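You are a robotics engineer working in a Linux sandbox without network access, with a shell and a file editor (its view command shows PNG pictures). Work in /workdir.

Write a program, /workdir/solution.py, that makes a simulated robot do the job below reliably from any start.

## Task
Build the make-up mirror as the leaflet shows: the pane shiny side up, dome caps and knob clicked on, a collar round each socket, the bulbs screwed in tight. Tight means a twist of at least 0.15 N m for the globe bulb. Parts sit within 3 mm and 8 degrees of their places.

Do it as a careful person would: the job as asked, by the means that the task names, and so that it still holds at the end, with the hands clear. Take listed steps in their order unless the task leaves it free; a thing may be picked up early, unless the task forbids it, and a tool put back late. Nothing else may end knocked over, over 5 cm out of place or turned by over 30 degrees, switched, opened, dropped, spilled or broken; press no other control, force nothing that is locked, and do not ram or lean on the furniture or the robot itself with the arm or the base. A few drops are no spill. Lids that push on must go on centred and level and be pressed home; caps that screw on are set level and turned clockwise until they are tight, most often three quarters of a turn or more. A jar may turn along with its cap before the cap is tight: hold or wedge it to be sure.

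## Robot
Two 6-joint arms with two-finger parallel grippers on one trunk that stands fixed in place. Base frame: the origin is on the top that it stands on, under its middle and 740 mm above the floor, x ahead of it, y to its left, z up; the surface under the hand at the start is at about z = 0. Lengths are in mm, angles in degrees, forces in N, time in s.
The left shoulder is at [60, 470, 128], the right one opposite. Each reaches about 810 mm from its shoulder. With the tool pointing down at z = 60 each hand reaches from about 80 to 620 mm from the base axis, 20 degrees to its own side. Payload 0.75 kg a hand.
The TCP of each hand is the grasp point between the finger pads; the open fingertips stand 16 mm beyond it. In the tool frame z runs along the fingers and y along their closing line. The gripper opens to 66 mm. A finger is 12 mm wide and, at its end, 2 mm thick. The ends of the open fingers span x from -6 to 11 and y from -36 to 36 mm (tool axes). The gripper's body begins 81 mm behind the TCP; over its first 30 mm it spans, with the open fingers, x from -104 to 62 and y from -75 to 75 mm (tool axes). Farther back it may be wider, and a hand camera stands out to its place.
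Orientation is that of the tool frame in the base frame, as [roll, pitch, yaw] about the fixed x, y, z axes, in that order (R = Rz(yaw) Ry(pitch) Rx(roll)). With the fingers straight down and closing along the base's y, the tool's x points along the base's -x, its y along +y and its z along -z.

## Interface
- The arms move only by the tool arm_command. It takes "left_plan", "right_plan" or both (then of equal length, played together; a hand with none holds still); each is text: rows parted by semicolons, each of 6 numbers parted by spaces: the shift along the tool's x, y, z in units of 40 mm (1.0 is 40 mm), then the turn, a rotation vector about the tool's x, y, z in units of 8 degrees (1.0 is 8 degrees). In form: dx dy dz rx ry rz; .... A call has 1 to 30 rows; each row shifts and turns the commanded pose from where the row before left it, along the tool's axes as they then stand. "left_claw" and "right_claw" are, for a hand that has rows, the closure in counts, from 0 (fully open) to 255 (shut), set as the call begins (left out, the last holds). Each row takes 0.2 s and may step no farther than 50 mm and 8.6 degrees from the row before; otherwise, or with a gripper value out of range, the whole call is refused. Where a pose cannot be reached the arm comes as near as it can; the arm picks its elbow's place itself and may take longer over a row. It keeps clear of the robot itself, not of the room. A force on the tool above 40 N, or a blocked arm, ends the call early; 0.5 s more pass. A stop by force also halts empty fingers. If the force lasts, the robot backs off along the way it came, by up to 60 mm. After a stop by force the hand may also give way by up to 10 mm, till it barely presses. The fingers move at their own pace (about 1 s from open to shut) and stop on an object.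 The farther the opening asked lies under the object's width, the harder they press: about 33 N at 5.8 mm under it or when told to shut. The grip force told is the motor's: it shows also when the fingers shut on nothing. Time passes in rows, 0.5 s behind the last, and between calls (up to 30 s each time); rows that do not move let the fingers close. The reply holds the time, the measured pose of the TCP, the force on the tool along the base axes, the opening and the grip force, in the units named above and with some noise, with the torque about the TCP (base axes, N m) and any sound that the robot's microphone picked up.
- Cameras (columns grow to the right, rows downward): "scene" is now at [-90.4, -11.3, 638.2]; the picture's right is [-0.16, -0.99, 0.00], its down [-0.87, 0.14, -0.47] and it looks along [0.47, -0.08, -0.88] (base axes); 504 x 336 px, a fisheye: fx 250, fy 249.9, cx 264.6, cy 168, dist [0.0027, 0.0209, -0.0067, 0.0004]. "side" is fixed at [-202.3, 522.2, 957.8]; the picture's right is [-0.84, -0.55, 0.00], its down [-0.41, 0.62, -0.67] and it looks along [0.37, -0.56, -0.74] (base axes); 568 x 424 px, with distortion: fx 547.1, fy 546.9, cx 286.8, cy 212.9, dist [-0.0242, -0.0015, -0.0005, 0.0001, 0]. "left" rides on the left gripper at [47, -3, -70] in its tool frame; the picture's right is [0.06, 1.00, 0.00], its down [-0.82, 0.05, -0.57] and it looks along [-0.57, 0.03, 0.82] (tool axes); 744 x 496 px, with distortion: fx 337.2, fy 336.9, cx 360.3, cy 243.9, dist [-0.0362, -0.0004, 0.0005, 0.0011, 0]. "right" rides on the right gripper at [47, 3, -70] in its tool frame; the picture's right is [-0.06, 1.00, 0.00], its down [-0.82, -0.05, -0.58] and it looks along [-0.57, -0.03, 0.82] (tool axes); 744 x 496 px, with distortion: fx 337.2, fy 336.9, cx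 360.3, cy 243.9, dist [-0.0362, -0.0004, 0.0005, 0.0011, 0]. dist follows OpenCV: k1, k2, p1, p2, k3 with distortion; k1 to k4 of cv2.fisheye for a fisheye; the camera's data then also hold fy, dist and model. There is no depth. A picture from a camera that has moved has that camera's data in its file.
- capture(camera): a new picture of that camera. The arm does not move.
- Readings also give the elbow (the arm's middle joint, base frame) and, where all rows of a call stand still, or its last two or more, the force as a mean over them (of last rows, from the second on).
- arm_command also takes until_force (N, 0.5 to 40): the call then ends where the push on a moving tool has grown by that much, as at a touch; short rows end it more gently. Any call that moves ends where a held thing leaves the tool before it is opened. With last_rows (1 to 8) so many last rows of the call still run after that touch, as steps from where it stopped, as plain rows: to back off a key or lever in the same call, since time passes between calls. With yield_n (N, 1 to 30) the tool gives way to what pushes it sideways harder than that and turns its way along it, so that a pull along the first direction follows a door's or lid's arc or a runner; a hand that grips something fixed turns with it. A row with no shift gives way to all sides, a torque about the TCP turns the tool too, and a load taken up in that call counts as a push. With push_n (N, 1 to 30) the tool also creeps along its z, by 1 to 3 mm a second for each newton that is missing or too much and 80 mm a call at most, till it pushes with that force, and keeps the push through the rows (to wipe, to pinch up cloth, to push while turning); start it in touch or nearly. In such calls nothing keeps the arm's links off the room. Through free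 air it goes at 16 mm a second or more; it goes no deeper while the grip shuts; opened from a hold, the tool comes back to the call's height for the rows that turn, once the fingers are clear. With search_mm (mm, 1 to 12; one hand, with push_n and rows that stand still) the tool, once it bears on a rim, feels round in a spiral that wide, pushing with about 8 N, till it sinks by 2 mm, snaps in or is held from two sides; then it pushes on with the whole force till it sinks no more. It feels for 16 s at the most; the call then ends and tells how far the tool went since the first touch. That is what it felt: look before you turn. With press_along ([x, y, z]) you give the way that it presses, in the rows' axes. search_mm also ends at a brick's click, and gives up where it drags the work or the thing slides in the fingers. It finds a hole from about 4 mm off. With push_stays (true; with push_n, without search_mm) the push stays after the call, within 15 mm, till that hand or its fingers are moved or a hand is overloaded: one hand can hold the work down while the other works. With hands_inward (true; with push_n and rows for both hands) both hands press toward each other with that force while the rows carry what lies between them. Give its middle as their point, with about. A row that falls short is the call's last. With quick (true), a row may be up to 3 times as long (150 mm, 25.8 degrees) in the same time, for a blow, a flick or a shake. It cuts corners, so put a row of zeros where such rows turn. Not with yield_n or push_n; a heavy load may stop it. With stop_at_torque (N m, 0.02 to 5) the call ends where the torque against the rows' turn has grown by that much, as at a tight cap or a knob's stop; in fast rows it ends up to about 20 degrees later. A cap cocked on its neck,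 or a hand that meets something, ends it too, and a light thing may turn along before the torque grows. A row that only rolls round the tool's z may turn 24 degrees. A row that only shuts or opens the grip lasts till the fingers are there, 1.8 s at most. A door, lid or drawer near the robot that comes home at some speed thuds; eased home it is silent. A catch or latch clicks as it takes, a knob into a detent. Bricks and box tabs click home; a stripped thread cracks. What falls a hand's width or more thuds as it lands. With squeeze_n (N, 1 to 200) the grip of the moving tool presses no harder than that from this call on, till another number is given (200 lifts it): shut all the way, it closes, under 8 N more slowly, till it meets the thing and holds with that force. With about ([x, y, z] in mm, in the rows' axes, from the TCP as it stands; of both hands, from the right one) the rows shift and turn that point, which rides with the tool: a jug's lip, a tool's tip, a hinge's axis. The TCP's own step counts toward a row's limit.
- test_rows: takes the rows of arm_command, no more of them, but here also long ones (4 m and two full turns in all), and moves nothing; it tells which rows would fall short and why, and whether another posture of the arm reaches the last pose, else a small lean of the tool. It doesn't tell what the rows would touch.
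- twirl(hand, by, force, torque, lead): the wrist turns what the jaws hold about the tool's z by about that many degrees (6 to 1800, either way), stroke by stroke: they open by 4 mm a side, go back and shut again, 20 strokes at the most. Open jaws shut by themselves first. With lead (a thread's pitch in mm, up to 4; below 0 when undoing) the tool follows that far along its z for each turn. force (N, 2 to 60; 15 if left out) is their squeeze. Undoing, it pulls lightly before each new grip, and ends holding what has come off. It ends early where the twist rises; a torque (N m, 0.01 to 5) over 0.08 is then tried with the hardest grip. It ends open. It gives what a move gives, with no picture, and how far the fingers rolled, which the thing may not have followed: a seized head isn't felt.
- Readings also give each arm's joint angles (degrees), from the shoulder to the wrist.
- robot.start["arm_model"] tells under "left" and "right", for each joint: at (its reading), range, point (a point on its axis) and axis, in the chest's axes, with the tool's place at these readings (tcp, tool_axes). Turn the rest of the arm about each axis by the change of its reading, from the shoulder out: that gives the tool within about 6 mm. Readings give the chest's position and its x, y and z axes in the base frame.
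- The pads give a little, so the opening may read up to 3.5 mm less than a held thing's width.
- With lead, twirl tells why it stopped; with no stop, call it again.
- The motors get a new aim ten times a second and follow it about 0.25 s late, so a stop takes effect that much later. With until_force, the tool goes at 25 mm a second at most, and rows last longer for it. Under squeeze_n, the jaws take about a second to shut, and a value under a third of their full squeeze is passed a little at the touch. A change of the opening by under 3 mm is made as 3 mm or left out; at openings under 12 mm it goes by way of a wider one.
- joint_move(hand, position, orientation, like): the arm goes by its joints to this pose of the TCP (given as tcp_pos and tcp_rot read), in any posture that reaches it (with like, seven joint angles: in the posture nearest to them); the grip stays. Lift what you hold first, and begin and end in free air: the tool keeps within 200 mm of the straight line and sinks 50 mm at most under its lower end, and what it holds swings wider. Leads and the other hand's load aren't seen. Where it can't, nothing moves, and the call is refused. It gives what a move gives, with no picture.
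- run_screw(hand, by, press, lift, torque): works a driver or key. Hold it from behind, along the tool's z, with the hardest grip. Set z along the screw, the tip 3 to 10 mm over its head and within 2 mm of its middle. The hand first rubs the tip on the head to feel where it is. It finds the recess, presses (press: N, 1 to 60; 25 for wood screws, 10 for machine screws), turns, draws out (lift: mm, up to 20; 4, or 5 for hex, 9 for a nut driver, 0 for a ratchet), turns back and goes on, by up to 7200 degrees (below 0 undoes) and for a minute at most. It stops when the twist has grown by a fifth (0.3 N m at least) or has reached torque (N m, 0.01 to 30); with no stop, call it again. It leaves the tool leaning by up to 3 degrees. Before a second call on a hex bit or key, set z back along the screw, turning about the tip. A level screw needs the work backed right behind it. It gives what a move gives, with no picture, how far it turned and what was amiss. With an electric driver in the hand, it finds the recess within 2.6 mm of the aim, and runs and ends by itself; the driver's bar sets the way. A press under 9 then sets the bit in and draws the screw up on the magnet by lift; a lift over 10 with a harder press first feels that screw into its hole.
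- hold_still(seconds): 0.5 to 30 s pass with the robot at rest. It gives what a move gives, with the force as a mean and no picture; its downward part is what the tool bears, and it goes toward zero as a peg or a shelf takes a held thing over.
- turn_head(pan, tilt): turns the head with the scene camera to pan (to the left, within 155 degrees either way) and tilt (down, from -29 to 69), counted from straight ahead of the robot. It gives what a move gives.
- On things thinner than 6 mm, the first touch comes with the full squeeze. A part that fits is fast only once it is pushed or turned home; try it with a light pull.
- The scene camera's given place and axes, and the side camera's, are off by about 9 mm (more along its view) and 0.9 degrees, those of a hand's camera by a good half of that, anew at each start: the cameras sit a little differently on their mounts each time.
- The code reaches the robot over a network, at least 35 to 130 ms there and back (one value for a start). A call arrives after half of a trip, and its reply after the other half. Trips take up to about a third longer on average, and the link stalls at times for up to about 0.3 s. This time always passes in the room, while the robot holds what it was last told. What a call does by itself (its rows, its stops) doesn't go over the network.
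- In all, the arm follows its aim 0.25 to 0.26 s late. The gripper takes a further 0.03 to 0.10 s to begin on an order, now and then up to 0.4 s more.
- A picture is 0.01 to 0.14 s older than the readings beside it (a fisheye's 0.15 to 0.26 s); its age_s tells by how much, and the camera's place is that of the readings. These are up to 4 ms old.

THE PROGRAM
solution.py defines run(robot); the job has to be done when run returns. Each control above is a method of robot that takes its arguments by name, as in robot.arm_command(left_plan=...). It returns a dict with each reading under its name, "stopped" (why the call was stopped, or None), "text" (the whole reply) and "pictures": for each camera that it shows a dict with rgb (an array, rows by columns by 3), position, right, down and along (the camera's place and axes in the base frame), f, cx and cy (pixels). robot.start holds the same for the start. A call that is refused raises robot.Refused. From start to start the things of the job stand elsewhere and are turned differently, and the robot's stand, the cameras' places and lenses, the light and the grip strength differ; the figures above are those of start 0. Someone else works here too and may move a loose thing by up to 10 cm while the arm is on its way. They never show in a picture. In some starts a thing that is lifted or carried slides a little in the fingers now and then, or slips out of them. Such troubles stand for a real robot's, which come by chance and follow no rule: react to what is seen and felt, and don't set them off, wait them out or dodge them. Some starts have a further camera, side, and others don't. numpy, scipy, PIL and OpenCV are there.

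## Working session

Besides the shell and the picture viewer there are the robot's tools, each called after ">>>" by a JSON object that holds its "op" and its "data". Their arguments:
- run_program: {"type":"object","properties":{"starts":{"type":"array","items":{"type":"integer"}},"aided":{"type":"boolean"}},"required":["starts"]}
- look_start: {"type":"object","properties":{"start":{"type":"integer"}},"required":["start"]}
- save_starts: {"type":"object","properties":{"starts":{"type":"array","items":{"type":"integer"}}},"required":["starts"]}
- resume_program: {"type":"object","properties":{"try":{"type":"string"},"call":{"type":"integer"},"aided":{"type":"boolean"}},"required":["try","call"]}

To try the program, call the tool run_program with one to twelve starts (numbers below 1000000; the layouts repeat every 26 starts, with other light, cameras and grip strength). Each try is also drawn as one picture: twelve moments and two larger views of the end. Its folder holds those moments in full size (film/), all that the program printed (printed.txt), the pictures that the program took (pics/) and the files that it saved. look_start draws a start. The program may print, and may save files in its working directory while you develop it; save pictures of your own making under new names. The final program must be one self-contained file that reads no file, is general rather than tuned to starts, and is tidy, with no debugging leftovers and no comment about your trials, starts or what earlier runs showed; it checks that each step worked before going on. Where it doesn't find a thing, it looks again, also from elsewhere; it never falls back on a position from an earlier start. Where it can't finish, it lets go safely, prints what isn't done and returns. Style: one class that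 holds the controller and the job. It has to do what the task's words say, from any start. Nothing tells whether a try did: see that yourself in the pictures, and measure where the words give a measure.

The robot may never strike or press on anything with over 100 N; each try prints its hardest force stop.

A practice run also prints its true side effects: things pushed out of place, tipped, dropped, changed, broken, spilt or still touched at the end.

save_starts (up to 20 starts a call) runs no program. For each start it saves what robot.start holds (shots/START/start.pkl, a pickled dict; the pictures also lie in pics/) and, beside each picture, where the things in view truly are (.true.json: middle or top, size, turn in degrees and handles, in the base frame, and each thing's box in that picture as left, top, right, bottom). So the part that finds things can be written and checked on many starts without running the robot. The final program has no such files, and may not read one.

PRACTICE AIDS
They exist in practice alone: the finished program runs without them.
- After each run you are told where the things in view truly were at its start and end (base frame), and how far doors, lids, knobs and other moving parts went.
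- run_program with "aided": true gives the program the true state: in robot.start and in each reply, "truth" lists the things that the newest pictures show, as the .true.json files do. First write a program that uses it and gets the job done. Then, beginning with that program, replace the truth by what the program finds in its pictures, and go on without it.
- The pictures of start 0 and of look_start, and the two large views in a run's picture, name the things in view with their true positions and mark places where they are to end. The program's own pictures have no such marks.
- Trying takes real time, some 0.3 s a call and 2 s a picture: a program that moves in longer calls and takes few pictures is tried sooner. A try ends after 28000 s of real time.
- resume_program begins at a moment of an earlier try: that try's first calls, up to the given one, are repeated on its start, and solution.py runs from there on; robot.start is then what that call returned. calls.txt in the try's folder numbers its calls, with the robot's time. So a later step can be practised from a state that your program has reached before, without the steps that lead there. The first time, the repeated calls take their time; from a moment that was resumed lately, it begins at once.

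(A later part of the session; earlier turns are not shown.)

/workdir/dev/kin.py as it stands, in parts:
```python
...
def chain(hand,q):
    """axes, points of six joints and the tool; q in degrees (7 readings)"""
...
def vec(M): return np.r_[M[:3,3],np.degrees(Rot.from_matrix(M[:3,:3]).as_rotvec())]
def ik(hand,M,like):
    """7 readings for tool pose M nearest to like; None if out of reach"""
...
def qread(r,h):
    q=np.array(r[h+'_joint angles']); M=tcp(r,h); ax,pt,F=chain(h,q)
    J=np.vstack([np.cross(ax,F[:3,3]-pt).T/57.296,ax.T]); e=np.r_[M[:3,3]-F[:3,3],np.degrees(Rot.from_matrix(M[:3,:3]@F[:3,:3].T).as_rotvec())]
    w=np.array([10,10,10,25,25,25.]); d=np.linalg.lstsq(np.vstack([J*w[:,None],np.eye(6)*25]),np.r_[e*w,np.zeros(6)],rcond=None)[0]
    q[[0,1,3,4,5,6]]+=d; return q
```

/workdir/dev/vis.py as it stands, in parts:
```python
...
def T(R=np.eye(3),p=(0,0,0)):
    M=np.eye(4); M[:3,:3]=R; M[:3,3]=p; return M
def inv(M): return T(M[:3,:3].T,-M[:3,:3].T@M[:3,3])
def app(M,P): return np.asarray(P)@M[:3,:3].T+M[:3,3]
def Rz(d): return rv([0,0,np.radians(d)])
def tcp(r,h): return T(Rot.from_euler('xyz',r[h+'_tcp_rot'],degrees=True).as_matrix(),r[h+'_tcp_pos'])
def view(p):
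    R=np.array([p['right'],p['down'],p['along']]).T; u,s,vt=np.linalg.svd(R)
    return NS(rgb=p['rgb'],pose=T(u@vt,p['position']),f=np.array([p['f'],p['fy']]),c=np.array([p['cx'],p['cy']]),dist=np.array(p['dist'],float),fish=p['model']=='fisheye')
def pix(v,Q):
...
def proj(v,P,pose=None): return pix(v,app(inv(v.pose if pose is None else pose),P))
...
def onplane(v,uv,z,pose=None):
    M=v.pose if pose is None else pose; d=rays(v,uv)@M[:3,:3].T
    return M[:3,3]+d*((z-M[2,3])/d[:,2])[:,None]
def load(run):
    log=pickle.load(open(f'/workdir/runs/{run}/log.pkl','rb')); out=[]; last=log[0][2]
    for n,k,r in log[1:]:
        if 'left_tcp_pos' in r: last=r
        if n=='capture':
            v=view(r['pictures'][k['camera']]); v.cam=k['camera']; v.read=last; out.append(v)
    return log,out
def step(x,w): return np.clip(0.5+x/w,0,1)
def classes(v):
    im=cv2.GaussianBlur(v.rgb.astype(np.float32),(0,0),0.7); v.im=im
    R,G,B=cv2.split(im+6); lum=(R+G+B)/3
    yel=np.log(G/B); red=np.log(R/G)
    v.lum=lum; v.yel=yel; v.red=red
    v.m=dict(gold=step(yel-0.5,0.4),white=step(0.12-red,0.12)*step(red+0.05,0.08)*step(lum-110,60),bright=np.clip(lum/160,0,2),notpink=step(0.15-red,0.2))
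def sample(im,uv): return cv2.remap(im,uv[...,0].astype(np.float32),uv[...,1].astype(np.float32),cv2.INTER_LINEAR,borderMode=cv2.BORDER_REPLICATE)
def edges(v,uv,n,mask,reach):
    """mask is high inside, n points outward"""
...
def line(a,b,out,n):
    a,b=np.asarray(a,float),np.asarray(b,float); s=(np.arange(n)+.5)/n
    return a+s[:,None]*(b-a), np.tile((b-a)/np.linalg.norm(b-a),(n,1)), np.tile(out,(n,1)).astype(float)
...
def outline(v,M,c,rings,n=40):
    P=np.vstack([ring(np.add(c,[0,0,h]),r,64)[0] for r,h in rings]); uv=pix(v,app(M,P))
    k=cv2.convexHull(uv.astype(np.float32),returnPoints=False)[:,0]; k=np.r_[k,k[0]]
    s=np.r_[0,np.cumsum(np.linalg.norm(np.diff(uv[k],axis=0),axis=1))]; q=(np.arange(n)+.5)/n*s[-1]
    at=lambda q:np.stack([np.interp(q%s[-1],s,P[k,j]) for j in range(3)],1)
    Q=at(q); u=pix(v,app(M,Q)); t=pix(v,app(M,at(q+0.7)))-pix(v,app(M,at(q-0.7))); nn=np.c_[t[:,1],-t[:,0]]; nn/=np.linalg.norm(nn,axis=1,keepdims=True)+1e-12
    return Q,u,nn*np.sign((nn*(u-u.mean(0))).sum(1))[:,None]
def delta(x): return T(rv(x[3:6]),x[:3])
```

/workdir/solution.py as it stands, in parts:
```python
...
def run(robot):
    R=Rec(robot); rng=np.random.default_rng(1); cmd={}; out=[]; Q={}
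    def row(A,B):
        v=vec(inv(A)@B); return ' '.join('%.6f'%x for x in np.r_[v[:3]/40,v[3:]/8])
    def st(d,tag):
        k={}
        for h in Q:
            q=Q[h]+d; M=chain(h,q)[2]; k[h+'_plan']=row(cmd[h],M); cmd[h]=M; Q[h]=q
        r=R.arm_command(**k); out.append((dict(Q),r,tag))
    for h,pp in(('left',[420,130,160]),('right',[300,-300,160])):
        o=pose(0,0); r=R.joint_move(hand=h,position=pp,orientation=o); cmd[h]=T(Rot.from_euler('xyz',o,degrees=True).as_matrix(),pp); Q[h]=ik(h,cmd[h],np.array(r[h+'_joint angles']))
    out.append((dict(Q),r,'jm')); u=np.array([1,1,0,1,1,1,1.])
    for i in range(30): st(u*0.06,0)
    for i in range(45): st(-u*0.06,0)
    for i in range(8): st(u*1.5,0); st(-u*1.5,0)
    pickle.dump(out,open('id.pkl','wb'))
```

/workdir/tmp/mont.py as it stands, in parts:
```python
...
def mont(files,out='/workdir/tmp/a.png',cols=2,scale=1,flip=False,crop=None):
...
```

View /workdir/tmp/a.png

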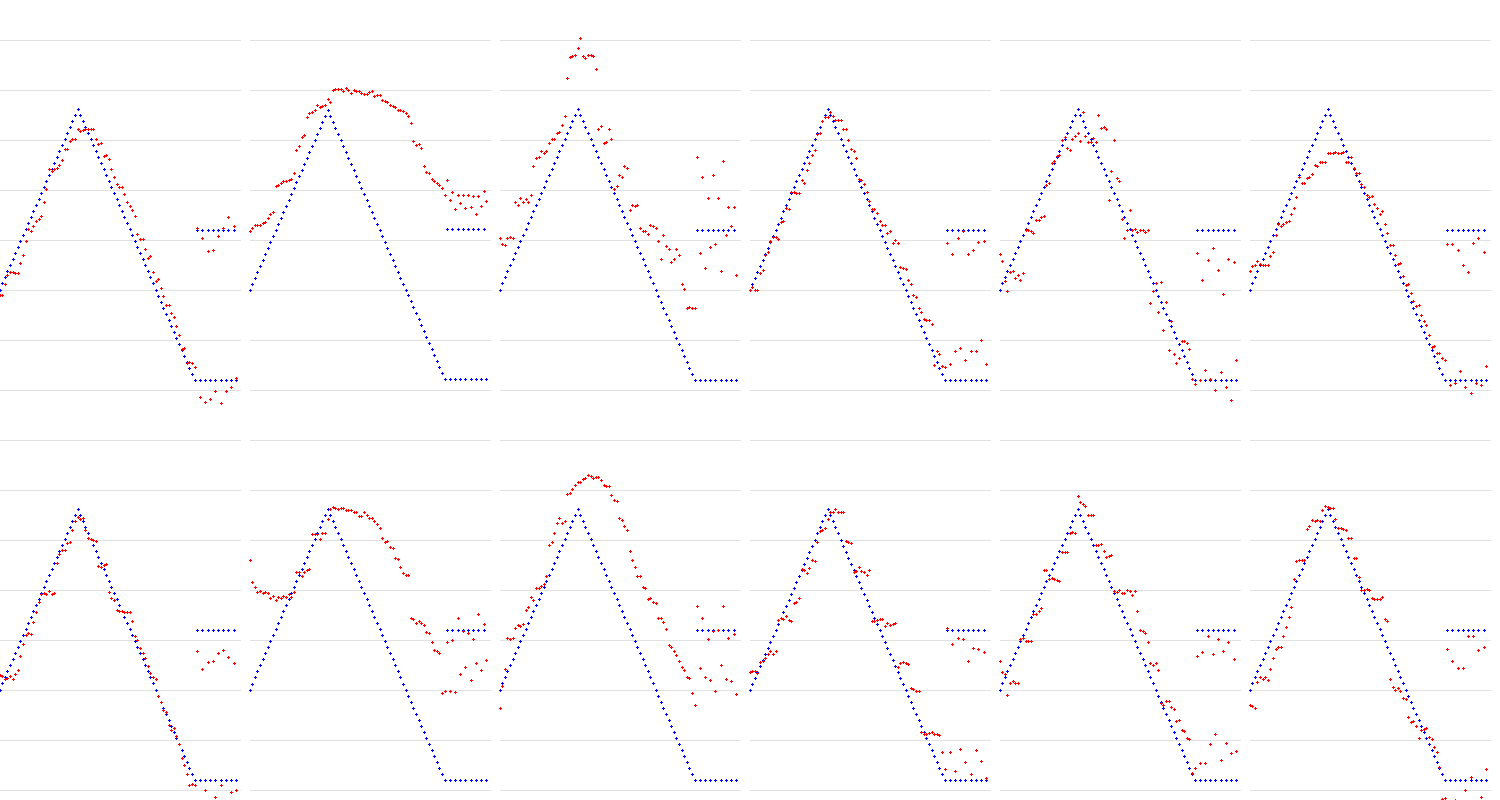

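```bash
cd /workdir
cd dev; cat > a9.py <<'E'
from vis import *
import sys; sys.path.insert(0,'../tmp'); from mont import mont
out=[]
for run in('004_start6','004_start17'):
  V=load(run)[1]
  for a in(0,24):
    im=np.max([v.rgb for v in V[a:a+8]],0); im=(255*(im/255.)**0.6).astype(np.uint8)
    out.append(np.hstack([im[150:280,170:290],im[150:280,440:560]])[...,::-1])
mont(out,scale=3)
E
python3 a9.py
```

```text
(no output)
```

View /workdir/tmp/a.png

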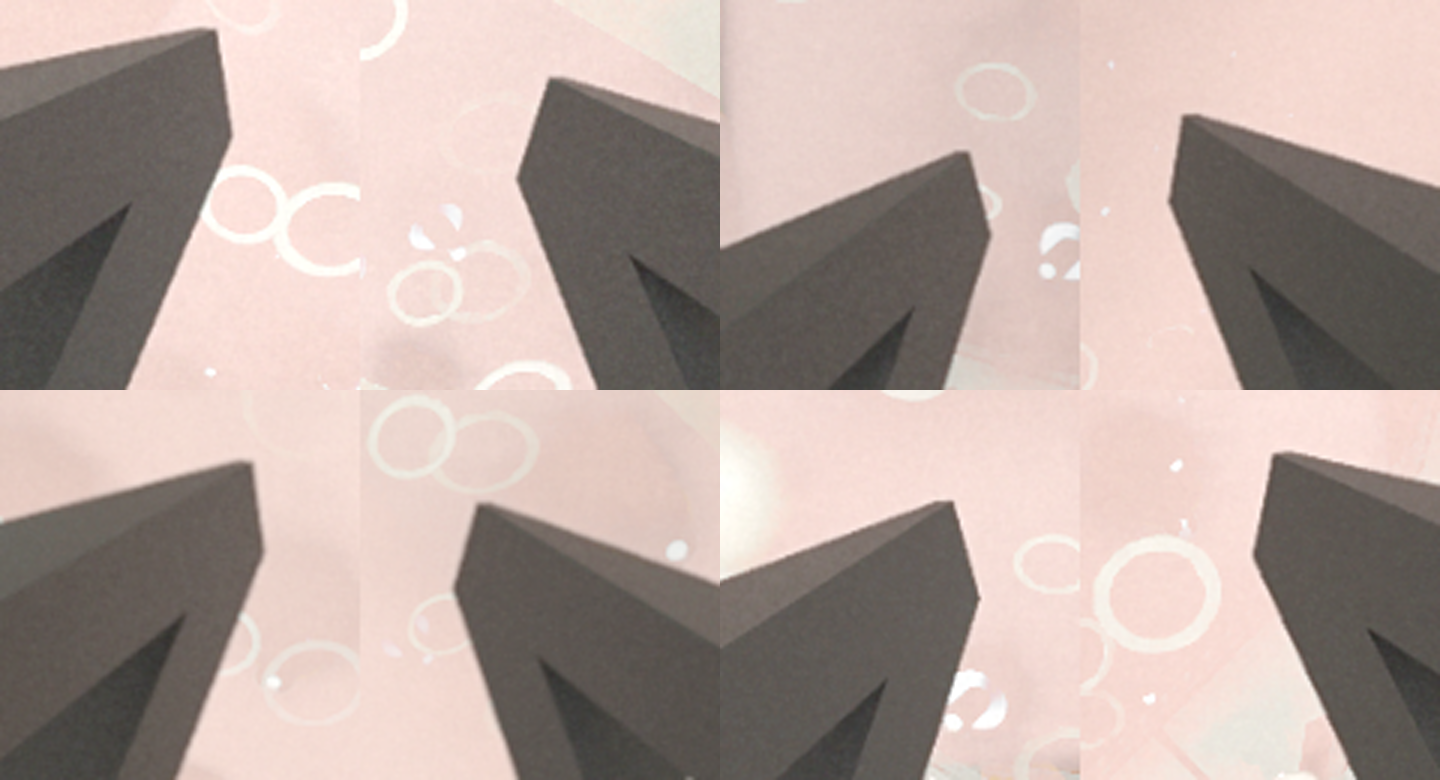

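```bash
cd /workdir/dev; cat > a10.py <<'E'
from kin import *
from scipy.optimize import least_squares
np.set_printoptions(precision=2,suppress=True,linewidth=190)
def tips(images):
    lum=np.max([i.mean(2) for i in images],0).astype(np.float32); lum=cv2.resize(lum,None,fx=3,fy=3,interpolation=cv2.INTER_LINEAR)
    m=(lum<0.5*(np.median(lum[450:900,960:1260])+40)).astype(np.uint8); cs=cv2.findContours(m,cv2.RETR_EXTERNAL,cv2.CHAIN_APPROX_NONE)[0]
    cs=sorted(sorted(cs,key=cv2.contourArea)[-2:],key=lambda c:c[:,0,0].mean()); out=[]
    for c,s in zip(cs,(1,-1)):
        c=(c[:,0]-1)/3.; a=c[(c@[s,-1]).argmax()]; b=c[(c@[s,0.08]).argmax()]
        da=np.linalg.norm(c-a,axis=1); db=np.linalg.norm(c-b,axis=1); L=np.linalg.norm(a-b); ln=[]
        for k in((da>7)&(da<40)&(db>L),(da>3)&(db>3)&(da+db<L+2),(db>4)&(db<40)&(da>L)):
            vx,vy,x,y=cv2.fitLine(c[k].astype(np.float32),cv2.DIST_HUBER,0,.01,.01).ravel(); ln.append([vy,-vx,vx*y-vy*x])
        for i in(0,1): p=np.cross(ln[i],ln[i+1]); out.append(p[:2]/p[2])
    return np.array(out)
D=pickle.load(open('ba.pkl','rb')); S=[]
for run in('004_start6','004_start7','004_start17'):
  V=load(run)[1]
  for h,a in(('left',0),('right',24)):
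    d=[x for x in D if x[0]==run and x[1]==h and x[5]<0.25 and x[6]>100]
    v=V[a]; M0=inv(tcp(v.read,h))@v.pose; M0[:3,3]=[47.25,-2.86 if h=='left' else 2.86,-70]
    Q=[qread(x[2],h) for x in d]; G=[]
    for q in Q:
        ax,pt,F=chain(h,q); c=app(F,[-15,0,-110]); g=np.cross(ax,c-pt)[:,2]/-1000; G.append(g)
    S.append(NS(h=h,v=v,M0=M0,C=[T(np.eye(3),[0,0,2])@x[4] for x in d],Q=Q,G=G,tips=tips([w.rgb for w in V[a:a+8]]),w=v.read[h+'_gripper_width']))
sc=np.array([1,1,1,1/57.3,1/57.3,1/57.3])
def res(s,x,g):
    out=[]; mount=s.M0@delta(x[11:17]*sc); B=T(np.eye(3),[60,470*(1 if s.h=='left' else -1),128])
    for q,gr,C in zip(s.Q,s.G,s.C):
        q=q.copy(); q[[1,3,4,5,6]]+=x[6:11]; q[[1,3,4,5]]+=g[6:10]*gr[1:5]+g[10:14]*np.tanh(gr[1:5]/0.01)*[0,0,1,1]
        out.append(vec(inv(B@delta(x[:6]*sc)@inv(B)@chain(s.h,q)[2])@C@inv(mount))*[3,3,3,20,20,20])
    P=np.array([[g[0],-g[1],g[2]],[g[3],-g[4],g[5]],[g[0],g[1],g[2]],[g[3],g[4],g[5]]])
    return np.r_[np.ravel(out),(pix(s.v,app(inv(mount),P))-s.tips).ravel()*3,x/([8,8,8,1,1,1]+[3]*5+[3,3,5,.5,.5,.5])]
g0=np.r_[8,33,16,-4,33,16,np.zeros(8)]
f=lambda X:np.r_[np.concatenate([res(s,X[14+17*i:31+17*i],X[:14]) for i,s in enumerate(S)]),X[6:14]/10]
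r=least_squares(f,np.r_[g0,np.zeros(17*6)],max_nfev=8); X=r.x; print(X[:14]); print('sd',np.sqrt(np.diag(np.linalg.inv(r.jac.T@r.jac)))[:14])
for i,s in enumerate(S):
    x=X[14+17*i:31+17*i]; e=res(s,x,X[:14]); n=6*len(s.Q); print(s.h,s.w,x,'\n    ',e[:n].reshape(-1,6).std(0)/[3,3,3,20,20,20],e[n:n+8]/3)
E
time python3 a10.py
```

```text
[ 8.79 33.14 15.73 -0.95 32.7  14.72 -0.18 -0.46 -0.14 -1.59  0.   -0.   -0.02  0.01]
sd [ 0.31  0.27  0.77  0.4   0.27  0.79  0.12  0.67  1.59  1.07 10.   10.    0.03  0.02]
left 66.0 [13.02  1.3   0.25  0.11  0.7   1.   -0.43  0.03  2.53  4.05  2.46 -2.81  1.9   7.83 -0.07  0.07 -0.25] 
     [0.21 0.21 0.2  0.04 0.05 0.04] [-0.06 -0.11 -0.16  0.14 -0.1  -0.07  0.04  0.02]
right 66.0 [-10.75  -1.55  -0.67  -0.07   0.73   0.09  -0.09  -0.91  -0.03  -1.72  -0.95  -0.85  -1.71  -7.64   0.49  -0.06  -0.02] 
     [0.14 0.11 0.12 0.04 0.03 0.04] [-0.21  0.04  0.01 -0.02 -0.32 -0.03 -0.08  0.12]
left 65.9 [ 4.9   0.38  0.31  0.36  0.89  0.84 -1.14  0.48  1.95  1.1   1.09 -5.75  0.23  1.37 -0.44  0.25 -0.01] 
     [0.23 0.19 0.2  0.07 0.1  0.03] [-0.12  0.29  0.09 -0.23 -0.1   0.07 -0.02 -0.03]
right 65.9 [ 4.93 -3.07  0.29  0.22  0.7  -0.96 -0.47  0.05  3.23  1.5  -1.36  3.19  1.33  1.54 -0.31  0.01  0.25] 
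     [0.14 0.19 0.14 0.02 0.03 0.04] [-0.27 -0.31  0.06  0.23 -0.07  0.01 -0.15 -0.06]
left 66.0 [ 1.34  1.11  0.39  0.4   0.35  0.19 -0.25 -0.11  0.98  0.49  1.36 -1.85  1.65 -5.85  0.22  0.16 -0.26] 
     [0.14 0.2  0.2  0.05 0.04 0.03] [ 0.    0.06 -0.15  0.04  0.08 -0.02 -0.24 -0.04]
right 66.0 [ 3.37  2.48  0.86 -0.14  0.52  0.63 -0.31  0.23 -2.9   1.68  1.04 -4.02 -0.72  6.21 -0.13 -0.05  0.35] 
     [0.15 0.13 0.16 0.03 0.03 0.03] [-0.37  0.02 -0.08 -0.08 -0.44  0.13  0.15 -0.09]
real	0m7.211s
user	0m7.740s
sys	0m0.164s
```

```bash
cd /workdir
cd dev; cat > a11.py <<'E'
from kin import *
import sys; sys.path.insert(0,'../tmp'); from mont import mont
out=[]
X,Y=np.meshgrid(np.arange(850,-150,-4.),np.arange(800,-800,-4.),indexing='ij')
for s in (0,1,2,3,10,12,14,15,20,24,17,21):
    d=pickle.load(open(f'../shots/{s}/start.pkl','rb')); v=view(d['pictures']['scene'])
    im=sample(v.rgb,proj(v,np.stack([X,Y,0*X],-1)))[...,::-1].copy()
    for x in range(0,900,100): cv2.line(im,(0,(850-x)//4),(6,(850-x)//4),(0,0,255))
    cv2.line(im,(0,(850-550)//4),(400,(850-550)//4),(0,0,255)); cv2.line(im,(200,0),(200,250),(0,0,255)); cv2.putText(im,str(s),(5,20),0,0.6,(0,255,255),2); out.append(im)
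mont(out,cols=4,scale=0.95)
# dead band
rows=[]
for run in('004_start6','004_start7'):
    log=pickle.load(open(f'/workdir/runs/{run}/log.pkl','rb')); last=log[0][2]
    for i,(n,k,r) in enumerate(log[1:],1):
        if n=='joint_move':
            h=k['hand']; q=qread(r,h); c=ik(h,T(Rot.from_euler('xyz',k['orientation'],degrees=True).as_matrix(),k['position']),q); rows.append((h,q,c-q,q-qread(last,h)))
        if 'left_tcp_pos' in r: last=r
for run in('006_start6','008_start6'):
    o=pickle.load(open(f'/workdir/runs/{run}/id.pkl','rb'))
    for h in('left','right'):
        q=[qread(r,h) for Q,r,t in o]
        for i in range(1,len(o)):
            if o[i][2]!='jm': rows.append((h,q[i],o[i][0][h]-q[i],q[i]-q[i-1]))
I=[0,1,3,4,5,6]; np.set_printoptions(precision=3,suppress=True)
for j in range(6):
    A=[];b=[];big=[]
    for h,q,e,d in rows:
        if abs(d[I[j]])<0.15 or abs(e).max()>3: continue
        ax,pt,F=chain(h,q); c=(app(F,[-15,0,-110])+pt[3]*0.5+pt[2]*0.5)/2 if j==1 else (app(F,[-15,0,-110])*0.7+(pt[3]+pt[2])*0.15 if j==2 else app(F,[-15,0,-110])); g=np.cross(ax[j],c-pt[j])[2]/-1000; s=np.sign(d[I[j]])
        A.append([g,s,s*abs(g)]); b.append(e[I[j]]); big.append(abs(d[I[j]])>3)
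    A=np.array(A); b=np.array(b); big=np.array(big)
    for m in(big,~big):
        x=np.linalg.lstsq(np.vstack([A[m],np.eye(3)*0.02]),np.r_[b[m],0,0,0],rcond=None)[0]; print(j,m.sum(),x,'sd',(A[m]@x-b[m]).std().round(3),'g range',A[m,0].min().round(2),A[m,0].max().round(2))
E
python3 a11.py
```

```text
0 88 [0.    0.066 0.   ] sd 0.177 g range -0.0 -0.0
0 217 [0.    0.082 0.   ] sd 0.128 g range -0.0 -0.0
1 100 [-2.8    0.144  1.528] sd 0.324 g range 0.18 0.46
1 130 [-2.6    0.156  1.255] sd 0.148 g range 0.13 0.43
2 105 [-1.793  0.701 -0.843] sd 0.208 g range 0.23 0.29
2 165 [-1.887  0.173  0.486] sd 0.25 g range 0.24 0.3
3 74 [ 5.722  0.165 11.303] sd 0.443 g range -0.06 0.04
3 284 [-2.417  0.02   9.401] sd 0.24 g range -0.02 0.02
4 97 [-2.212  0.206  0.36 ] sd 0.193 g range -0.06 0.07
4 269 [-2.287  0.12  -0.366] sd 0.185 g range -0.0 0.08
5 108 [-14.413   0.249   6.229] sd 0.339 g range -0.0 0.01
5 278 [-11.496   0.063   6.406] sd 0.296 g range -0.01 0.0
```

View /workdir/tmp/a.png

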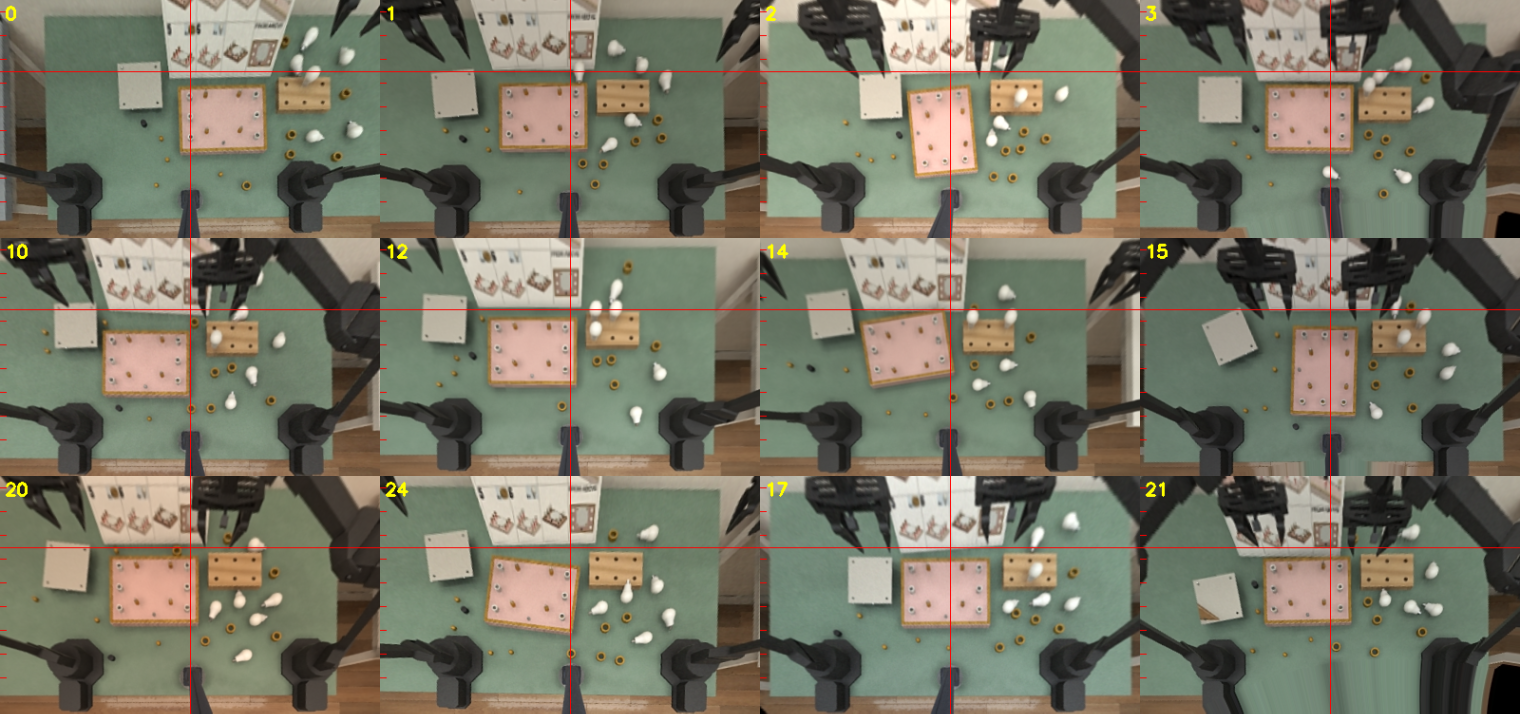

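```bash
cd /workdir
cd dev; cat > a12.py <<'E'
from kin import *
from scipy.optimize import least_squares
import sys; sys.path.insert(0,'../tmp'); from mont import mont
np.set_printoptions(precision=1,suppress=True,linewidth=190)
d=pickle.load(open('../shots/0/start.pkl','rb')); a=view(d['pictures']['scene']); b=view(d['pictures']['side'])
for u,w in(((194,14),(26,128)),((323,8),(180,37)),((207,105),(127,243))):
    r=least_squares(lambda P:np.r_[proj(a,P)-u,proj(b,P)-w],[500,0,100.]); print('leaflet',r.x,r.fun)
def pic(n):
    import json; j=json.load(open(f'../runs/003_start0/pics/{n}.json')); j['rgb']=cv2.imread(f'../runs/003_start0/pics/{n}.png')[...,::-1].copy(); v=view(j); classes(v); return v
def shapefit(v,pose,rings,mask,free,reaches=(25,12,6,3,2,2)):
    M=inv(v.pose)@pose; p=np.array(free[0],float)
    for reach in reaches:
        F=[]
        for R in rings(p):
            P,uv,n=outline(v,M,[0,0,0],R,120); f,ok=edges(v,uv,n,mask,reach)
            for R2 in rings(p):
                if R2!=R:
                    h=outline(v,M,[0,0,0],R2,120)[1].astype(np.float32); ok&=np.array([cv2.pointPolygonTest(h,tuple(map(float,u)),True)<-1 for u in uv])
            F.append(f[ok])
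        def res(x):
            Mx=M@delta(np.r_[x[:3],x[3:5]/50,0]); o=[]
            for R,f in zip(rings(x[5:]),F):
                h=outline(v,Mx,[0,0,0],R,150)[1].astype(np.float32); o+=[cv2.pointPolygonTest(h,tuple(map(float,u)),True) for u in f]
            return np.r_[o,x[:3]*.01,x[3:5]*free[2],(x[5:]-free[0])*free[1]*(1 if reach<7 else 30)]
        r=least_squares(res,np.r_[np.zeros(5),p],loss='soft_l1',f_scale=.4,diff_step=None,x_scale=1,jac=lambda x:np.stack([(res(x+e*.05)-res(x-e*.05))/.1 for e in np.eye(len(x))],1),max_nfev=12); M=M@delta(np.r_[r.x[:3],r.x[3:5]/50,0]); p=r.x[5:]
    im=cv2.resize(v.rgb[...,::-1].copy(),None,fx=3,fy=3,interpolation=cv2.INTER_CUBIC)
    for R in rings(p):
        for u in outline(v,M,[0,0,0],R,80)[1]: cv2.circle(im,tuple(int(round((a*3+1)*8)) for a in u),8,(255,0,0),-1,shift=3)
    c=(pix(v,M[:3,3])*3).astype(int); print(p,np.median(abs(r.fun))); return im[max(c[1]-190,0):c[1]+190,max(c[0]-400,0):c[0]+200],M
v=pic('022_right'); c=onplane(v,[743-337,495-354],22.5)[0]; t=onplane(v,[743-452,495-356],6)[0]; z=(c-t)/np.linalg.norm(c-t); x=np.cross([0,0,1],z); x/=np.linalg.norm(x)
sph=[(22.5*np.cos(a),22.5*np.sin(a)) for a in np.radians(np.arange(-90,91,7.5))]
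m=step(v.lum-150,60)
i1,M=shapefit(v,T(np.c_[x,np.cross(z,x),z],c),lambda p:[sph,[(p[0],-p[1]),(p[2],-p[3])],[(p[2],-p[3]),(p[4],-p[5]),(p[6],-p[7])],[(p[8],-p[7]),(p[8],-57.5)]],np.maximum(m,step(v.red+0.08,0.1)),([19,14,12.5,29,11.5,41,9,45,5.5],[.3]*9,.1))
v=pic('027_left'); c=onplane(v,[743-603,495-346],8)[0]-[0,0,8]
i2,M=shapefit(v,T(np.eye(3),c),lambda p:[[(9,0),(9,p[0]),(p[1],p[2]),(p[3],16)]],v.m['gold'],([11,7,14,4],[.3]*4,1))
c=onplane(v,[743-380,495-336],9)[0]-[0,0,9]
i3,M=shapefit(v,T(np.eye(3),c),lambda p:[[(p[1],0),(12,1),(12,p[0]),(p[1],18)]],step(85-v.lum,40),([17,11],[.3]*2,1))
# pane holes
v=pic('031_left'); uv=np.array([[278,871],[507,866],[316,759],[454,757],[234,900],[552,891],[301,751],[468,749]])-[0,496]; uv=[743,495]-uv
P=np.array([[-66,-71,5],[66,-71,5],[-66,71,5],[66,71,5],[-85,-90,5],[85,-90,5],[-85,90,5],[85,90,5.]]); M0=T(Rz(-88),[456,193,30])
r=least_squares(lambda x:(proj(v,app(M0@delta(x),P))-uv).ravel(),np.zeros(6)); print('pane',r.fun)
Mp=M0@delta(r.x); g=np.arange(-100,100,.25); X,Y=np.meshgrid(g,g); im=sample(v.rgb,proj(v,app(Mp,np.stack([X,Y,0*X+5],-1))))[...,::-1]
for r_ in(20,): 
    im=im.copy()
    for p in P[:4]: cv2.circle(im,tuple(((p[:2]+100)*4).astype(int)),r_,(0,0,255),1)
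mont([i1,i2[:,200:],i3[:,200:],cv2.resize(im[:190,:200],None,fx=2,fy=2)],cols=4,scale=.7)
E
python3 a12.py
```

```text
leaflet [702.8  92.9 263.2] [-0.2  1.  -0.1 -0.6]
leaflet [ 657.7 -326.9  272.6] [-0.2  0.4  0.  -0.3]
leaflet [498.8  87.7  28.4] [ 0.  -0.1  0.   0. ]
[18.3 13.8 13.7 27.9 12.8 38.4 11.1 42.1  6.5] 0.07538610889705874
[10.8  7.4 13.   4. ] 0.09213448478121658
[18.5 11. ] 0.1192567689119095
pane [-0.7 -0.7  1.  -0.3 -0.2 -0.3  0.  -0.2  0.3  0.8 -0.7  0.1  0.9  0.  -0.5  0.5]
```

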